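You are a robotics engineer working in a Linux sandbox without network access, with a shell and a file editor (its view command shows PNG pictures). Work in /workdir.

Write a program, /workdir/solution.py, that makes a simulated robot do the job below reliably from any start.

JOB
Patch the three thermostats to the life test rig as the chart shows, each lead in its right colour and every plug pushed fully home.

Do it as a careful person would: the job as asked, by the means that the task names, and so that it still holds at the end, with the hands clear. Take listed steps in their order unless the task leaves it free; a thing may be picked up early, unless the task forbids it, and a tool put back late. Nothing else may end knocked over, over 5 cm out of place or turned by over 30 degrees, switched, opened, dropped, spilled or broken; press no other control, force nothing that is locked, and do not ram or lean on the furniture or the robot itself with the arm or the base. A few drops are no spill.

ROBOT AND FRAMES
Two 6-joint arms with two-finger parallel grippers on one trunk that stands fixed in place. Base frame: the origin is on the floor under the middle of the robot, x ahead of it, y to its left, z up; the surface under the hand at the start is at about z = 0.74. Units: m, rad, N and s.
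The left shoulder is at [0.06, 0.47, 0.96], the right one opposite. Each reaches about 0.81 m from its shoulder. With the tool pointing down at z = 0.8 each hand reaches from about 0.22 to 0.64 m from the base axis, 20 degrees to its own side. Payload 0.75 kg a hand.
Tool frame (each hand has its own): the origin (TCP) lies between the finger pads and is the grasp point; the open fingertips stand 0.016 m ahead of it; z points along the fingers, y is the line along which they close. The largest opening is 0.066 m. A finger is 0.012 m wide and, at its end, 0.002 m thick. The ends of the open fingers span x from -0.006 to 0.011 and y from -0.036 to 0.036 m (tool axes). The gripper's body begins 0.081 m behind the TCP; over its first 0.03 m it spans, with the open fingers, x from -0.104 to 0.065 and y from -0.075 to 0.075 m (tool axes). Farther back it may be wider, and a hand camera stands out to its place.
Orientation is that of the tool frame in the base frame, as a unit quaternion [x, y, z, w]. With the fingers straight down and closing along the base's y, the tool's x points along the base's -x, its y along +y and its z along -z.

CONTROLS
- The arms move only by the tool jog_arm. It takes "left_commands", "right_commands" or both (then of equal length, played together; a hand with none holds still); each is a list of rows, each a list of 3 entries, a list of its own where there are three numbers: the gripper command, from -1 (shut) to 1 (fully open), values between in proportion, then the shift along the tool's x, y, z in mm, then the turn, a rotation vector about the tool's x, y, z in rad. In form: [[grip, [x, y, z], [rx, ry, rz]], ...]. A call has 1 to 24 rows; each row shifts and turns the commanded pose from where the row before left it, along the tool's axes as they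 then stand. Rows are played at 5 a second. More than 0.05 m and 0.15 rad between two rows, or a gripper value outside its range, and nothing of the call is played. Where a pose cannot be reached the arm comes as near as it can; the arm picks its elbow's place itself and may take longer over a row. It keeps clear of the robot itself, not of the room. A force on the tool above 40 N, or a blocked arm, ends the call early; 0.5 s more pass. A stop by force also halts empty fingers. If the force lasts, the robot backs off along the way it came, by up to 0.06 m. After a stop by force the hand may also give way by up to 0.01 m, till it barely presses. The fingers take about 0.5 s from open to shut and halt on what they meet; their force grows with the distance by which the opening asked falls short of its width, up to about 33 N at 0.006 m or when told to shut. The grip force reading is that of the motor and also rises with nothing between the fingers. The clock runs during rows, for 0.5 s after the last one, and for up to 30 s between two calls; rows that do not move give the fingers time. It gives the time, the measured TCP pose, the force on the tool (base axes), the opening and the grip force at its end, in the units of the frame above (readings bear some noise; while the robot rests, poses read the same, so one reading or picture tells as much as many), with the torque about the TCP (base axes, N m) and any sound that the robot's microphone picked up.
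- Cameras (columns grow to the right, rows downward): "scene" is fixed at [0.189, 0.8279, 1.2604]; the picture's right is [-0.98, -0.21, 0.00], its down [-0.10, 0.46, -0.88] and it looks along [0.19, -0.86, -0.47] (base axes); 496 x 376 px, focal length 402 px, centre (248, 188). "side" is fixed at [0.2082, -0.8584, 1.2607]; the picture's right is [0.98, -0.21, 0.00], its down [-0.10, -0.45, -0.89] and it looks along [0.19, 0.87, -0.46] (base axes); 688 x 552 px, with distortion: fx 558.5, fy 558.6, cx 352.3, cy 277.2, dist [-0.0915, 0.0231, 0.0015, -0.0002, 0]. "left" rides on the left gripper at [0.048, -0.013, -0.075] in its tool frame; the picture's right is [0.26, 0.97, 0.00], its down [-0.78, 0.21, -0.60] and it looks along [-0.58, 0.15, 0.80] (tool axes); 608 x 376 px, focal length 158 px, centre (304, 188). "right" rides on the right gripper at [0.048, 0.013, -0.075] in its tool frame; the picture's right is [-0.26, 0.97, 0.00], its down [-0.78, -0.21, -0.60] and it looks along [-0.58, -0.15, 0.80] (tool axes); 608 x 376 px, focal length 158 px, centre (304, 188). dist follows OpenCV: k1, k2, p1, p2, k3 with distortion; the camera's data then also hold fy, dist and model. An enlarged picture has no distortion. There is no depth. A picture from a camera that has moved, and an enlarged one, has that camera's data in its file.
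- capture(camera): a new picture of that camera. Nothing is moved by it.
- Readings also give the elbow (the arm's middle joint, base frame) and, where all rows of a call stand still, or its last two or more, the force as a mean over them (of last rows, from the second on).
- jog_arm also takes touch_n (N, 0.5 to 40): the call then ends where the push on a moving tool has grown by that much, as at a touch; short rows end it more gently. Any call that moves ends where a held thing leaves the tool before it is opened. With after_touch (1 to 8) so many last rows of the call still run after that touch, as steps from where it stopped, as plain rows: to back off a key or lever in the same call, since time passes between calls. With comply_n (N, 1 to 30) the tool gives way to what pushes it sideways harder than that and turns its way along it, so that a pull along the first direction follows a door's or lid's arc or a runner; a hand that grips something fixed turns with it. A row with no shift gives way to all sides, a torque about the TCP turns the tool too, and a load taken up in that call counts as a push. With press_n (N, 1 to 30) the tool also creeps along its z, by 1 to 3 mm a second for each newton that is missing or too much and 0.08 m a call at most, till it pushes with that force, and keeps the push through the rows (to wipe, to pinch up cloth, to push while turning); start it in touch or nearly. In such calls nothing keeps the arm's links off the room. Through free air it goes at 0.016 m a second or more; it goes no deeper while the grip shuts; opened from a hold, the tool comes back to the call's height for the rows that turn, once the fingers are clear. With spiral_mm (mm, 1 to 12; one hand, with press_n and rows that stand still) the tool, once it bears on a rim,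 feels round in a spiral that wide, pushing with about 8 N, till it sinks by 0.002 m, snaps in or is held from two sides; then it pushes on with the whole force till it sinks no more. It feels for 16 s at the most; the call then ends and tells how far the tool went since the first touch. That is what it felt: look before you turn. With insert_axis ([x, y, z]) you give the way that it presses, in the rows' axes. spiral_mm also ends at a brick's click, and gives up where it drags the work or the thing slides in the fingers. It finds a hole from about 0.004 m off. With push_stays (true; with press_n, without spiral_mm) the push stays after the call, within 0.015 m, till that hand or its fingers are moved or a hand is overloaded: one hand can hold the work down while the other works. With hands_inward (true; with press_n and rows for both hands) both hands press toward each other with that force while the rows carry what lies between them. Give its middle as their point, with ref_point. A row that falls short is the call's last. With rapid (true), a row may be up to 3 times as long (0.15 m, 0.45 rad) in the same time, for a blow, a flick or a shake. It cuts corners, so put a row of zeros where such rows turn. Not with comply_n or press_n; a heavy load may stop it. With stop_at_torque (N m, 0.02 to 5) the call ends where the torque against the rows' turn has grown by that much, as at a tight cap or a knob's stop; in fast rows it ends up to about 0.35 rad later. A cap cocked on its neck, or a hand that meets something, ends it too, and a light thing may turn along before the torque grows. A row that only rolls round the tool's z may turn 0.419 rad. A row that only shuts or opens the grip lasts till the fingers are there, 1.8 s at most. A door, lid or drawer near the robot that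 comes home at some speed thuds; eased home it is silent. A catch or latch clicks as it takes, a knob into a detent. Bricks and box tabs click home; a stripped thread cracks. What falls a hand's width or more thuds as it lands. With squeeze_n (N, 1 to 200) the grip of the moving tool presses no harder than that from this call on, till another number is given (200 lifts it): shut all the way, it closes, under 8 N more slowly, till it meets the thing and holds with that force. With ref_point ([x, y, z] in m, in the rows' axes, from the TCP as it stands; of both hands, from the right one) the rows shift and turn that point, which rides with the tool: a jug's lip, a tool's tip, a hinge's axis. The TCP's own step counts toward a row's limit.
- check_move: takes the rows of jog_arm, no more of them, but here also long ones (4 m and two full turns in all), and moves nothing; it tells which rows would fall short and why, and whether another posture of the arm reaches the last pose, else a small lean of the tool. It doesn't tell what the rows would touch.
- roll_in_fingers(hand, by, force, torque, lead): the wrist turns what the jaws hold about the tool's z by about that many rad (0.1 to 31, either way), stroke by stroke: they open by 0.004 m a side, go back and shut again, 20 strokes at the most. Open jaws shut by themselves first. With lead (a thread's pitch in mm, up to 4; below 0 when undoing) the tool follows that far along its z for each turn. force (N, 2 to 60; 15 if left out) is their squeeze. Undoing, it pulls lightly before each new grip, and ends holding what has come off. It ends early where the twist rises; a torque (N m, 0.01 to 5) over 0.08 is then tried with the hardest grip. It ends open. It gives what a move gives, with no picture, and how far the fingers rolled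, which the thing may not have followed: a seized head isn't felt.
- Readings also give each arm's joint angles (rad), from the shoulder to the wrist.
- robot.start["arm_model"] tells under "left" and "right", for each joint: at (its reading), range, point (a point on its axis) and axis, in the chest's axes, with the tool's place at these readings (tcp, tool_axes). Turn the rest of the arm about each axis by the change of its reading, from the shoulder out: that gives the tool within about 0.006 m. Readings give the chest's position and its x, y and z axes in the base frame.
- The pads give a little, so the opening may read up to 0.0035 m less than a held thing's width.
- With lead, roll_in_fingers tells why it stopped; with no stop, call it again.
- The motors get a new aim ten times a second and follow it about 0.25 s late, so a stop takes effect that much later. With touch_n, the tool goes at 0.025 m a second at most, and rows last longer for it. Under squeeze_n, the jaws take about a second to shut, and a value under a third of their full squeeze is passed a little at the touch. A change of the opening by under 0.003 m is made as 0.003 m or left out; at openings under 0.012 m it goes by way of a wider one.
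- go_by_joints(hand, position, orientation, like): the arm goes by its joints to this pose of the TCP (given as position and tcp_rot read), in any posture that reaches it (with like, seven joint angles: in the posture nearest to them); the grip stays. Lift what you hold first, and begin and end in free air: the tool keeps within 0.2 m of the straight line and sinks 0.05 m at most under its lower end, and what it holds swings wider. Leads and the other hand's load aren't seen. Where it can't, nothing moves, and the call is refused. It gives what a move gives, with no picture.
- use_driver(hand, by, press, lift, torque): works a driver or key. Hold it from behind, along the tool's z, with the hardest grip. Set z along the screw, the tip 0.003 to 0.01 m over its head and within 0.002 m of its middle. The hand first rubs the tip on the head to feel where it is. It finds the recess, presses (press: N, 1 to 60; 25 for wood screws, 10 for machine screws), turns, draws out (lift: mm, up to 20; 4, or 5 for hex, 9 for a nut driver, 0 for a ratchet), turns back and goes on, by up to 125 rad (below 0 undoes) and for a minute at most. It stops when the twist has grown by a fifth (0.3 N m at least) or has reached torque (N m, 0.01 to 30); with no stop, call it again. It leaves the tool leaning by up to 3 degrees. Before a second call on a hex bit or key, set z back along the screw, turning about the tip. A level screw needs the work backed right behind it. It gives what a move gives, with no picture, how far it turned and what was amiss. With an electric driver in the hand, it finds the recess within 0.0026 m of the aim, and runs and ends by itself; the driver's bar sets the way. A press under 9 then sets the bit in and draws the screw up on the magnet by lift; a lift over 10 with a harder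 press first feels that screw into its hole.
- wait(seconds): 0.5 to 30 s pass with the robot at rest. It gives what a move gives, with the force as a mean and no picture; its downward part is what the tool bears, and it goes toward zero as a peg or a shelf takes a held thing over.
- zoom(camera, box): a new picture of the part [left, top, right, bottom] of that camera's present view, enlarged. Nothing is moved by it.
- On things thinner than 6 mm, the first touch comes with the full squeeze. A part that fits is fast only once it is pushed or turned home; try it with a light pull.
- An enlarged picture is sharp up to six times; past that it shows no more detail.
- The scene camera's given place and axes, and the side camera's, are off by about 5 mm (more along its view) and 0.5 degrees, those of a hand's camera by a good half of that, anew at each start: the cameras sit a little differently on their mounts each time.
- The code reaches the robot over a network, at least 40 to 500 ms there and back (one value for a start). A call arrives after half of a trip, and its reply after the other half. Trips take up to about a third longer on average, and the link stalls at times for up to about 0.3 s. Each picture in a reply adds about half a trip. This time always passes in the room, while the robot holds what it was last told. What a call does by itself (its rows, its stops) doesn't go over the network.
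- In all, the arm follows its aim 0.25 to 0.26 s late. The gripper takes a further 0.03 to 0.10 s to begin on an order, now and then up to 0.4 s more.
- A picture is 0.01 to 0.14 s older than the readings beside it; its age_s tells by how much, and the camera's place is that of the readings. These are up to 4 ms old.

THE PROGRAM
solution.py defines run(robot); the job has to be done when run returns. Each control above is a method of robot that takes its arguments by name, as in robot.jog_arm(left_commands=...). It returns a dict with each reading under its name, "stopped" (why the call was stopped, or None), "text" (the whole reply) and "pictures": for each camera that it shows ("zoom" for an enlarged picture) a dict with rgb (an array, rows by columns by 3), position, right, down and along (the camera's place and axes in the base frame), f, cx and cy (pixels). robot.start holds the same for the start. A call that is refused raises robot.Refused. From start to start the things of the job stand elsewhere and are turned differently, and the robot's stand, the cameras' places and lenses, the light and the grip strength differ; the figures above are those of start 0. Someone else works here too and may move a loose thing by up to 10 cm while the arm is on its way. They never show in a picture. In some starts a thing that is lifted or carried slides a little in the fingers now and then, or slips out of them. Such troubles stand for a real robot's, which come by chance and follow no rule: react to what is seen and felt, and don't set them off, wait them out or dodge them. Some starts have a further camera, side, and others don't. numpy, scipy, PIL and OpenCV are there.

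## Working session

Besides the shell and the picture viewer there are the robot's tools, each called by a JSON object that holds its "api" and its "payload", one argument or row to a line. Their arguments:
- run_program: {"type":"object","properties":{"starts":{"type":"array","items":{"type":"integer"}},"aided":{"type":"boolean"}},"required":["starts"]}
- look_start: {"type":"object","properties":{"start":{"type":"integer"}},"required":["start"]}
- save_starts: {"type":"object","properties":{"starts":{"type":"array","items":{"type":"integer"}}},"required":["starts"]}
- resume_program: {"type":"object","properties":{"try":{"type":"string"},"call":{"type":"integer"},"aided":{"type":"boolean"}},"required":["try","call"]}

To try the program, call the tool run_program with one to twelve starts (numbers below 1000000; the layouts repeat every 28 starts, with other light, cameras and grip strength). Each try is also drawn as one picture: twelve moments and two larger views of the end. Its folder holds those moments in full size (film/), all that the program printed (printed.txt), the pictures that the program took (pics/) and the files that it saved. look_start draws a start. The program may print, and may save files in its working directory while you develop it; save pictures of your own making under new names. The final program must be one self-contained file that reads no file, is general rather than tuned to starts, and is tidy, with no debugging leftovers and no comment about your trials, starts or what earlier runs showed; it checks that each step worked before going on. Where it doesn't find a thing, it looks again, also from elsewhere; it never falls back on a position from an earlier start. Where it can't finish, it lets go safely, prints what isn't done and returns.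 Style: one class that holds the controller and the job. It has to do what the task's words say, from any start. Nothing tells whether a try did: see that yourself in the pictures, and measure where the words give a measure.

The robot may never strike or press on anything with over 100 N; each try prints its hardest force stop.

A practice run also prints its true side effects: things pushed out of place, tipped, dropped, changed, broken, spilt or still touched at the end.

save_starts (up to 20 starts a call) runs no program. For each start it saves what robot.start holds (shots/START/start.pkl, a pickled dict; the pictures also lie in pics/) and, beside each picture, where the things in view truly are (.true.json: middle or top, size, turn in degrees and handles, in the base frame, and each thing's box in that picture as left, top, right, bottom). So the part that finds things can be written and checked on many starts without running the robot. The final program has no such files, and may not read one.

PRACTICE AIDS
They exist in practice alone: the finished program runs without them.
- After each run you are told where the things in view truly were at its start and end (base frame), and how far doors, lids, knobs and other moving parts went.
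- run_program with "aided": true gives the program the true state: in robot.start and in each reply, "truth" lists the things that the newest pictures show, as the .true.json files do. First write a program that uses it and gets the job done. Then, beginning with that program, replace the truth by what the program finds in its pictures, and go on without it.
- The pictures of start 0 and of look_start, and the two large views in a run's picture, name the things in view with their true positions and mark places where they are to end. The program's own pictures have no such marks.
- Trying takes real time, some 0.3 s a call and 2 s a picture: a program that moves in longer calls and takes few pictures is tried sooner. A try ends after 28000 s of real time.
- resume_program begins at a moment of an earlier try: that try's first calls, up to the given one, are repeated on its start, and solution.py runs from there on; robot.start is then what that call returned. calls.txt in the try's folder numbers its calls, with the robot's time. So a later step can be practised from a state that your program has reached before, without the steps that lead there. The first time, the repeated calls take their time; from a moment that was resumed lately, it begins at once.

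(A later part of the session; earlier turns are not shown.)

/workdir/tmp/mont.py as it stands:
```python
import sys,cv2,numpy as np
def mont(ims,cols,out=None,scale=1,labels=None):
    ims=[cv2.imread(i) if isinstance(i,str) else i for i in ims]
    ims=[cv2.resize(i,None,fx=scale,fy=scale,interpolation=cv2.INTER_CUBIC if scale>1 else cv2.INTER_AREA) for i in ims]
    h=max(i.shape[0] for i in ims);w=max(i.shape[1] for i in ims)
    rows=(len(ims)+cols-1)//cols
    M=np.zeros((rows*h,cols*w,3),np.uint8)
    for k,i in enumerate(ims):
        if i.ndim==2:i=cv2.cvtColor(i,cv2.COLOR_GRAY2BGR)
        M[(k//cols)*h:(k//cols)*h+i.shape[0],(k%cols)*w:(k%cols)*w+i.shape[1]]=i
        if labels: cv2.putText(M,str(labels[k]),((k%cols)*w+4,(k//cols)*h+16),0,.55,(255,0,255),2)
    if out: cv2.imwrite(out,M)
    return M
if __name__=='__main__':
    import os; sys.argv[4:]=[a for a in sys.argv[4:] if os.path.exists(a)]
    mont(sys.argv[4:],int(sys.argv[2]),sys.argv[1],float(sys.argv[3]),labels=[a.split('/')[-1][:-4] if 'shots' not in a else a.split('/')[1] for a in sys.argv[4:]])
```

View /workdir/tmp/m.png

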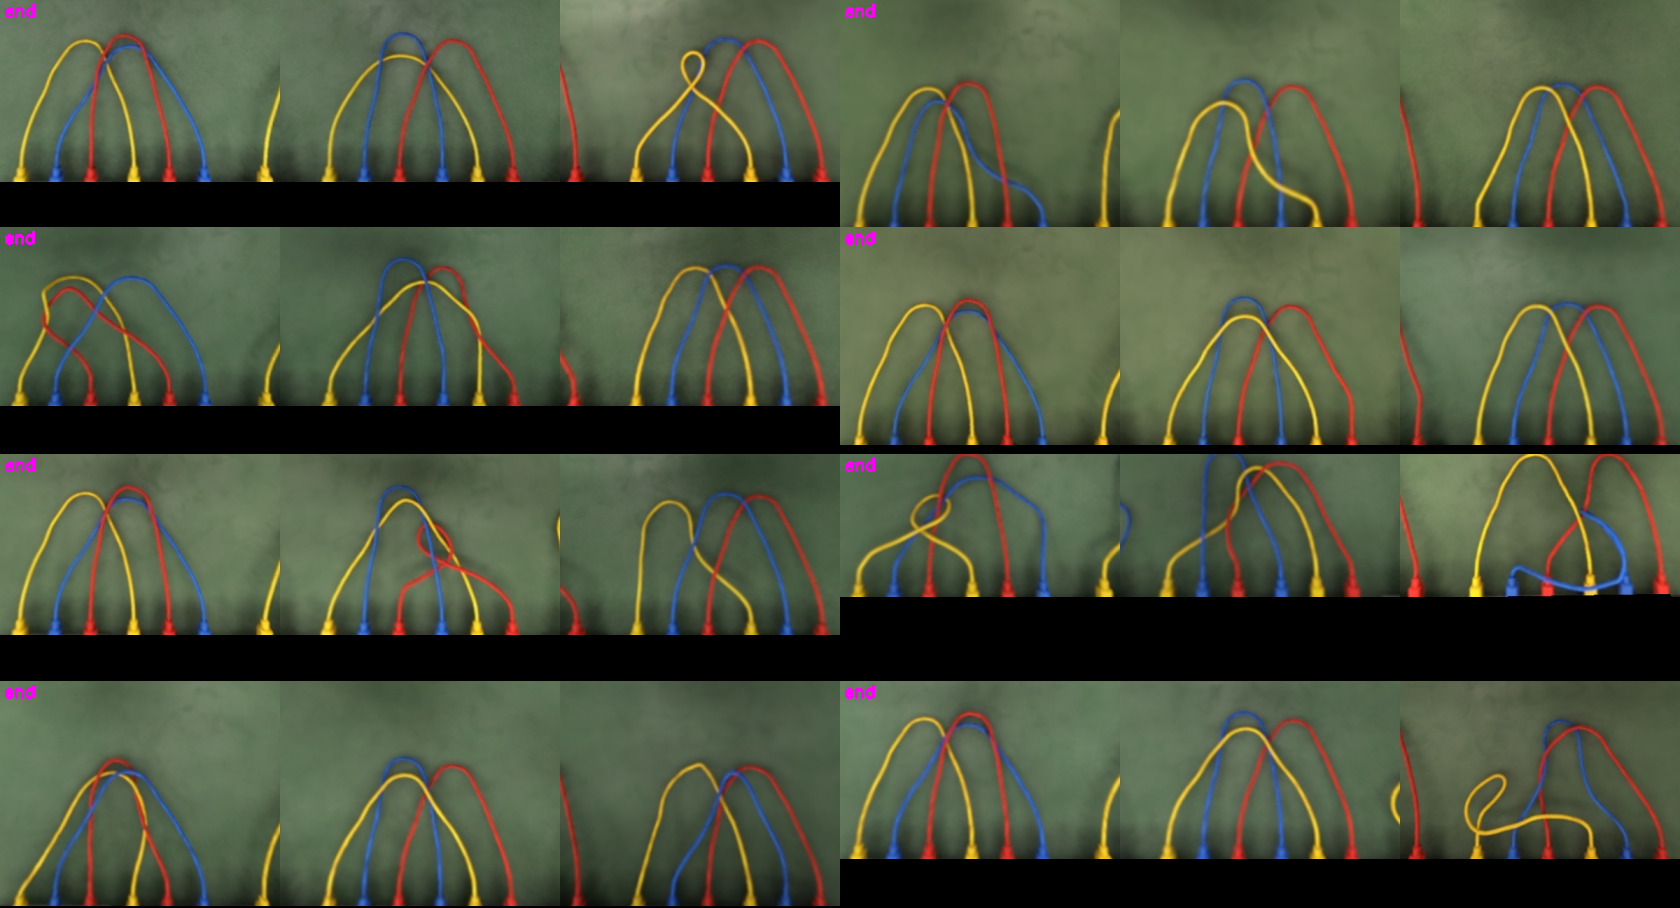

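```bash
cd /workdir && show(){ awk -v a=$2 -v b=$3 '$1>=a && $1<=b' runs/032_start$1/log.txt | grep -v checkpoint | sed 's/  */ /g; s/\[ /[/g' | cut -c1-135; echo; }; show 24 470 486; show 26 243 260; python3 tmp/mont.py tmp/m.png 3 0.7 runs/032_start26/d243_pull.jpg runs/032_start26/d245_cable.jpg runs/032_start26/d265_top.jpg runs/032_start22/d42*_pull.jpg runs/032_start22/d448_top.jpg runs/032_start25/d617_top.jpg
```

```text
470 push 3.5 [1.57 0.68 -0.73] [-19.70 -7.00 6.30] [0.02, -0.24, -0.14] [0.09 0.66 -0.00] 
471 push 7.0 [8.85 0.22 0.03] [-12.40 -3.00 1.20] [0.0, 0.32, -0.16] [0.20 -0.25 0.00] 
472 push 7.0 [14.70 -0.28 0.68] [-13.60 -3.10 3.20] [-0.19, 0.22, -0.03] [0.09 -0.13 -0.02] SNAP 
473 push 10.0 [15.94 -0.43 0.51] [-20.10 -3.70 -1.50] [-0.03, 0.18, -0.02] [0.00 0.00 0.00] 
474 push 14.0 [16.37 -0.53 0.18] [-22.30 -2.20 0.40] [-0.06, 0.14, -0.06] [0.00 0.00 0.00] 
475 push 18.0 [16.57 -0.53 0.08] [-32.30 -5.50 2.50] [0.3, 0.23, 0.04] [0.00 0.00 0.00] 
476 NO SNAP
479 seat [515.08 -246.66 777.23] [-0.21 -0.21 -0.28] 0.94
479 GAP 0.0004412126439326209
483 regrip [-43.16 3.77 7.90]
484 opening 0.0013

243 scan b501/271? b510/243? y457/43 y458/5 r484/-44 r480/-80 b506/-117?
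243 == socket 4 blue [509.72 243.18 746.00] 44 left pitch=16 roll=0 back=0.018 0
243 PULL [446.00 174.45 746.00] [308.24 199.41 746.00] 0.95
245 cable at 0.5000000000000109 1.0
252 cable opening 0.0015
257 TROUBLE stopped in row 7 (left hand): the force on the tool changed by as much as was asked; the commanded pose now lies on the row
259 TROUBLE stopped in row 5 (left hand): the force on the tool passed its limit at 42 N (the readings are from after the stop); the co
```

View /workdir/tmp/m.png

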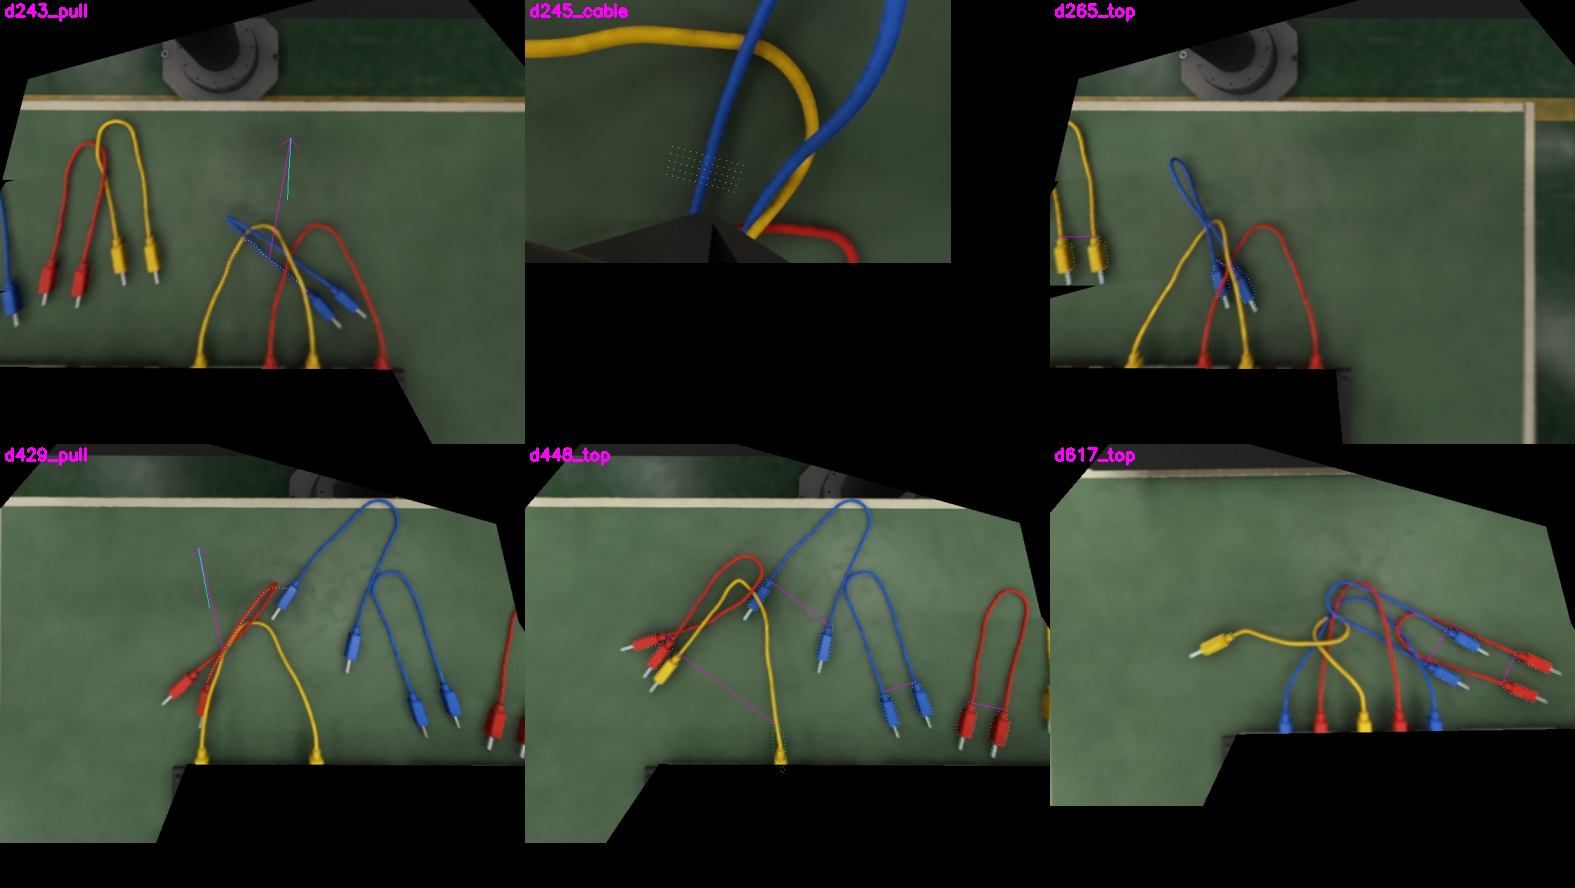

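```bash
cd /workdir; ls; wc -l src/*.py solution.py; cat build.sh; cat src/a_head.py
```

```text
build.sh
e.py
lib0.py
pics
runs
shots
solution.py
src
start0
tmp
vis.py
   214 src/a2_table.py
   275 src/a_head.py
   384 src/b_core.py
   641 src/c_job.py
    35 src/dev.py
    17 src/x1.py
    14 src/x2.py
    71 src/x3.py
    74 src/x4.py
    24 src/x5.py
    35 src/x6h.py
    19 src/x7.py
    61 src/z_dev.py
  1610 solution.py
  3474 total
#!/bin/bash
cd /workdir; cat src/a_head.py src/a2_table.py src/b_core.py src/c_job.py src/dev.py src/z_dev.py $1 > solution.py; python3 -c "import solution"
"""Patch three thermostats to the life test rig, using the hand cameras."""
from types import SimpleNamespace as Record

import cv2
import numpy as np
from scipy.optimize import least_squares
from scipy.spatial.transform import Rotation

HANDS = ("left", "right")
SIDE = {"left": 1, "right": -1}
COLOURS = ("red", "blue", "yellow")
EX, EY, EZ = np.eye(3)

# The rig: along its front, each station has tabs 1, 2, 3, then LIVE, LOAD, COUNT.
SOCKET_NAMES = ("tab 1", "tab 2", "tab 3", "LIVE", "LOAD", "COUNT")
RING_KINDS = ("white",) * 3 + COLOURS
SOCKET_OFFSETS = np.array([0.25 * station + step - 0.344 for station in range(3)
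                           for step in (0, 0.036, 0.072, 0.116, 0.152, 0.188)])
SOCKET_HEIGHT = 0.036
RIG_HALF_LENGTH = 0.366
# The patch chart: for each station, the rig terminals of tabs 1, 2 and 3. A lead has its terminal's colour.
CHART = (("LIVE", "LOAD", "COUNT"), ("LIVE", "COUNT", "LOAD"), ("LOAD", "LIVE", "COUNT"))
RING_RADIUS = 0.009
BENCH_Z = 0.74
BENCH_DEPTH = 0.285

# A plug's frame has its origin where the pin leaves the body, and x along the pin.
PIN_LENGTH = 0.016
BODY_LENGTH = 0.030
PLUG_REAR = 0.038
HALF_WIDTH = 0.006
CABLE_LENGTH = 0.30
UNPAIRED_COST = 10.0
LYING_Z = BENCH_Z + HALF_WIDTH
SURE_SCORE = 0.72
# Where the pin is tried, one after the other: to the left of and above the first aim.
SEARCH = np.array([(0, 0), (0, 0.7), (0, -0.8), (0, 0), (1, 0.3), (-1, 0.3), (0, 1.6), (1, -0.7), (-1, -0.7),
                   (0, -1.8), (2, 0), (-2, 0)]) / 1000
HOME_GAP = 0.0012
# Side forces (N, to the left and upward) that wiggle a pin which binds in its socket.
WIGGLE = np.array([(0, 0), (4, -9), (4, -9), (-4, 9), (-4, 9), (-3, -7), (-3, -7), (3, 5)])

JOINTS = [0, 1, 3, 4, 5, 6]
FULL_OPENING = 0.066
FINGER_END = 0.016
# Seen from the hand camera, the fingers begin this far forward of the tool's axis.
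FINGER_SLOPE = 0.40


def rot(vector):
    """Rotation matrices of one or many rotation vectors."""
    return Rotation.from_rotvec(vector).as_matrix()


def rotvec(matrix):
    return Rotation.from_matrix(matrix).as_rotvec()


def norm(vector):
    return np.linalg.norm(vector, axis=-1)


def tool_axes(yaw=0.0, pitch=0.0, roll=0.0):
    """Tool axes with the fingers down, pitched forward, rolled and turned (degrees)."""
    yaw, pitch, roll = np.radians([yaw, pitch, roll])
    return rot(yaw * EZ) @ rot(roll * EX) @ rot(-pitch * EY) @ np.diag([-1.0, 1.0, -1.0])


def heading(plug):
    """The direction of a plug's pin on the bench (degrees)."""
    return np.degrees(np.arctan2(plug.axes[1, 0], plug.axes[0, 0]))


def project(view, points):
    local = (np.asarray(points) - view.origin) @ view.axes
    return local[..., :2] / np.maximum(local[..., 2:], 1e-3) * view.f + view.centre


def sight_lines(view, pixels):
    """Directions of pixels in the camera's own axes."""
    flat = (np.asarray(pixels, float) - view.centre) / view.f
    return np.concatenate([flat, np.ones(flat.shape[:-1] + (1,))], -1)


def on_plane(view, pixels, point, normal):
    rays = sight_lines(view, pixels) @ view.axes.T
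    return view.origin + rays * ((point - view.origin) @ normal / (rays @ normal))[..., None]


def sample(image, pixels):
    """Image values at an array of pixel positions; zero outside the image."""
    grid = pixels.reshape(-1, pixels.shape[-2], 2).astype(np.float32)
    values = cv2.remap(image, grid[..., 0], grid[..., 1], cv2.INTER_LINEAR)
    return values.reshape(pixels.shape[:-1] + image.shape[2:])


def in_picture(view, pixels, margin=1.0):
    rows, columns = view.image.shape[:2]
    return ((pixels >= margin) & (pixels <= [columns - 1 - margin, rows - 1 - margin])).all(-1)


def tint(rgb, colour):
    """How purely pixels show a lead colour, whatever their brightness: 0 to 1."""
    r, g, b = rgb[..., 0], rgb[..., 1], rgb[..., 2]
    if colour == "red":
        other = np.maximum(g, b)
        value = (r - other) / (r + other + 12) / 0.6
    elif colour == "blue":
        value = (b - r) / (b + r + 12) / 0.6
    else:
        glare = 1 + 0.6 * np.clip((np.minimum(r, g) - 205) / 35, 0, 1)
        value = np.minimum(glare * (g - b) / (g + b + 12) / 0.7, (r - 0.6 * g) / (r + g + 12) / 0.18)
    return np.clip(value, 0, 1)


def other_tint(rgb, colour):
    """How purely pixels show any lead colour but this one."""
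    return np.max([tint(rgb, other) for other in COLOURS if other != colour], 0)


def plug_parts():
    """Corner points of a plug's three convex parts: body, boot and pin."""
    def octagon(x, half):
        return [(x, a * p, b * q) for a in (1, -1) for b in (1, -1)
                for p, q in ((half, half - 1.5), (half - 1.5, half))]

    def circle(x, radius):
        return [(x, radius * np.cos(t), radius * np.sin(t)) for t in np.arange(24) * np.pi / 12]

    body = octagon(0, 4.3) + octagon(-1.7, 6) + octagon(-28.3, 6) + octagon(-30, 4.3)
    boot = circle(-30, 4) + circle(-36.5, 4) + circle(-38, 2.5)
    pin = circle(0, 1.8) + circle(14.9, 1.8) + circle(15.5, 1.2)
    return [np.array(part) / 1000 for part in (body, boot, pin)]


PLUG_PARTS = plug_parts()


def plug_outline(view, origin, axes, spacing=3.0):
    """Points on a plug's silhouette (plug frame), their picture normals, and which are pin."""
    pixels = [project(view, part @ axes.T + origin).astype(np.float32) for part in PLUG_PARTS]
    hulls = [cv2.convexHull(part, returnPoints=False)[:, 0] for part in pixels]
    points, normals, is_pin = [], [], []
    for k, (part, flat, hull) in enumerate(zip(PLUG_PARTS, pixels, hulls)):
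        ahead = np.roll(hull, -1)
        sides = flat[ahead] - flat[hull]
        ends = np.r_[0, np.cumsum(norm(sides))]
        for along in np.arange(spacing / 2, min(ends[-1], 2000), spacing):
            side = np.searchsorted(ends, along) - 1
            length = ends[side + 1] - ends[side]
            t = (along - ends[side]) / length
            pixel = flat[hull[side]] + t * sides[side]
            normal = sides[side, ::-1] * [1, -1] / length
            normal *= np.sign((pixel - flat.mean(0)) @ normal)
            outside = tuple(map(float, pixel + normal))
            if all(cv2.pointPolygonTest(pixels[o][hulls[o]], outside, True) < -1
                   for o in range(3) if o != k):
                points.append(part[hull[side]] * (1 - t) + part[ahead[side]] * t)
                normals.append(normal)
                is_pin.append(k == 2)
    return np.array(points), np.array(normals), np.array(is_pin, bool)


def plug_edges(view, pixels, normals, is_pin, colour, reach):
    """Distance along each normal to the plug's edge, where one was found, and where another lead hides it."""
    steps = np.arange(-reach - 3, reach + 3.01, 0.5)
    lines = pixels[:, None] + normals[:, None] * steps[None, :, None]
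    rgb = sample(view.image, lines)
    coloured = tint(rgb, colour)
    steel = np.minimum(rgb[..., 0], 1.2 * rgb[..., 2]) * (1 - coloured)
    steel /= max(np.percentile(steel[is_pin], 85) if is_pin.any() else 0, 20)
    inside = np.where(is_pin[:, None], steel, coloured)
    drop = inside[:, :-8] - inside[:, 8:]
    contrast = norm(np.sqrt(rgb[:, 2:-6] + 4) - np.sqrt(rgb[:, 6:-2] + 4))
    steps = steps[4:-4]
    best = (drop * contrast * np.exp(-0.5 * (steps / reach) ** 2)).argmax(1)
    near = np.abs(np.arange(len(steps)) - best[:, None]) <= 3
    weight = norm(rgb[:, 3:-5] - rgb[:, 5:-3]) ** 2 * near + 1e-9
    hidden = other_tint(rgb[np.arange(len(best)), best + 8], colour) > 0.55
    found = (in_picture(view, lines).all(1) & (drop[np.arange(len(best)), best] > 0.25)
             & (best > 0) & (best < len(steps) - 1) & ~hidden)
    return weight @ steps / weight.sum(1), found, hidden


def fit_plug(view, origin, axes, colour, spread, reaches=(8, 5, 3, 3), jaws=None):
    """Fit a plug's pose to its outline. spread: prior shift and turn along the plug's axes.

    For a held plug, jaws is the line along which they close; the sides that they hide are left out.
    """
    frame = axes if jaws is None else np.array([axes[:, 0], jaws, np.cross(axes[:, 0], jaws)]).T

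    def pose(x):
        return origin + frame @ x[:3], rot(frame @ x[3:]) @ axes

    def misses(x):
        at, turned = pose(x)
        return ((project(view, points @ turned.T + at) - edges) * normals).sum(1)

    x, prior = np.zeros(6), np.asarray(spread, float) ** -2
    for reach in reaches:
        at, turned = pose(x)
        points, normals, is_pin = plug_outline(view, at, turned)
        if len(points) < 15:
            return None
        if jaws is not None:
            shown = (points[:, 0] < -0.027) | (points[:, 0] > -0.001)
            points, normals, is_pin = points[shown], normals[shown], is_pin[shown]
        pixels = project(view, points @ turned.T + at)
        shift, found, hidden = plug_edges(view, pixels, normals, is_pin, colour, reach)
        edges = pixels + normals * shift[:, None]
        if found.sum() < 12:
            return None
        for _ in range(3):
            miss = misses(x)
            slope = np.array([misses(x + step) - miss for step in np.eye(6) * 1e-5]).T / 1e-5
            weight = found * np.where(is_pin, 0.4, 1) / (1 + (4 * miss / reach) ** 2) * (3 / reach) ** 2
            x -= np.linalg.solve(slope.T @ (slope * weight[:, None]) + np.diag(prior),
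                                 slope.T @ (weight * miss) + prior * x)
    close = found & (np.abs(misses(x)) < 1.3)
    at, turned = pose(x)
    return Record(colour=colour, origin=at, axes=turned, pin_share=close[is_pin].sum() / max(is_pin.sum(), 1),
                  share=close[~is_pin].sum() / max((~is_pin).sum() - 0.6 * hidden[~is_pin].sum(), 1))


def fit_ring(view, centre, axes, slack=1.0):
    """Fit the rim of a socket's ring near centre, in the plane of axes' y and z."""
    angles = np.arange(72) * np.pi / 36
    cos, sin = np.cos(angles), np.sin(angles)
    spokes = cos[:, None] * axes[:, 1] + sin[:, None] * axes[:, 2]
    basis = np.c_[np.ones(72), cos, sin, np.cos(2 * angles), np.sin(2 * angles)]
    prior = np.array([0.002 * slack, 0.01, 0.01, 0.0005 * slack, 0.0005 * slack]) ** -2.0
    radii = np.arange(0.0045, 0.0135, 0.0001)
    for tolerance in (0.0008, 0.0004, 0.0002):
        lines = project(view, centre + spokes[:, None] * radii[None, :, None])
        rgb = sample(view.image, lines)
        inner = rgb[:, 3:15].mean(1)
        paint = np.median(inner[norm(inner) >= np.percentile(norm(inner), 55)], 0)
        step = norm(rgb[:, 6:] - rgb[:, :-6])
        likeness = norm(np.sqrt(rgb + 4) - np.sqrt(paint + 4))
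        score = step * (np.roll(likeness, 5, 1)[:, :-6] < 2.5) * (likeness[:, 6:] > likeness[:, :-6])
        score[:, :8] = 0
        best = score.argmax(1)
        weight = step ** 2 * (np.abs(np.arange(step.shape[1]) - best[:, None]) <= 6) + 1e-9
        rim = weight @ radii[3:-3] / weight.sum(1) - RING_RADIUS
        found = (score.max(1) > 12) & in_picture(view, lines[np.arange(72), best + 6])
        if found.sum() < 14:
            return None
        x = np.zeros(5)
        for scale in (0.002, 0.001, tolerance, tolerance, tolerance):
            weight = found / (1 + ((rim - basis @ x) / scale) ** 2) ** 2 / 0.0003 ** 2
            x = np.linalg.solve(basis.T @ (basis * weight[:, None]) + np.diag(prior), basis.T @ (weight * rim))
        centre = centre + axes[:, 1:] @ x[1:3]
    close = found & (np.abs(rim - basis @ x) < 0.0003)
    purity = {colour: tint(paint, colour) for colour in COLOURS}
    kind = max(purity, key=purity.get)
    if purity[kind] < 0.55:
        kind = "white" if paint.min() > 0.45 * paint.max() else None
    return Record(centre=centre, radius=RING_RADIUS + x[0], kind=kind, share=close.mean(),
                  lopsided=norm(basis[close, 1:3].mean(0)) if close.any() else 1.0)


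def find_rings(view, point, axes):
    """All whole socket rings that a view shows near the rig's front plane."""
    cell = 0.0007
    across = np.arange(-0.32, 0.32, cell) + (view.origin - point) @ axes[:, 1]
    up = np.arange(-0.08, 0.06, cell)
    grid = point + across[None, :, None] * axes[:, 1] + up[:, None, None] * axes[:, 2]
    bright = np.log(sample(view.image, project(view, grid)).max(2) + 12)
    circle = np.zeros((17, 17), np.uint8)
    cv2.circle(circle, (8, 8), 8, 1)
    score = cv2.erode(bright, circle) - cv2.blur(bright, (3, 3))
    peaks = np.argwhere((score > 0.35) & (score == cv2.dilate(score, np.ones((15, 15)))))
    rings = [fit_ring(view, grid[row, column], axes) for row, column in peaks[:60]]
    return [ring for ring in rings
            if ring and ring.kind and ring.share > 0.7 and abs(ring.radius / RING_RADIUS - 1) < 0.3]
```

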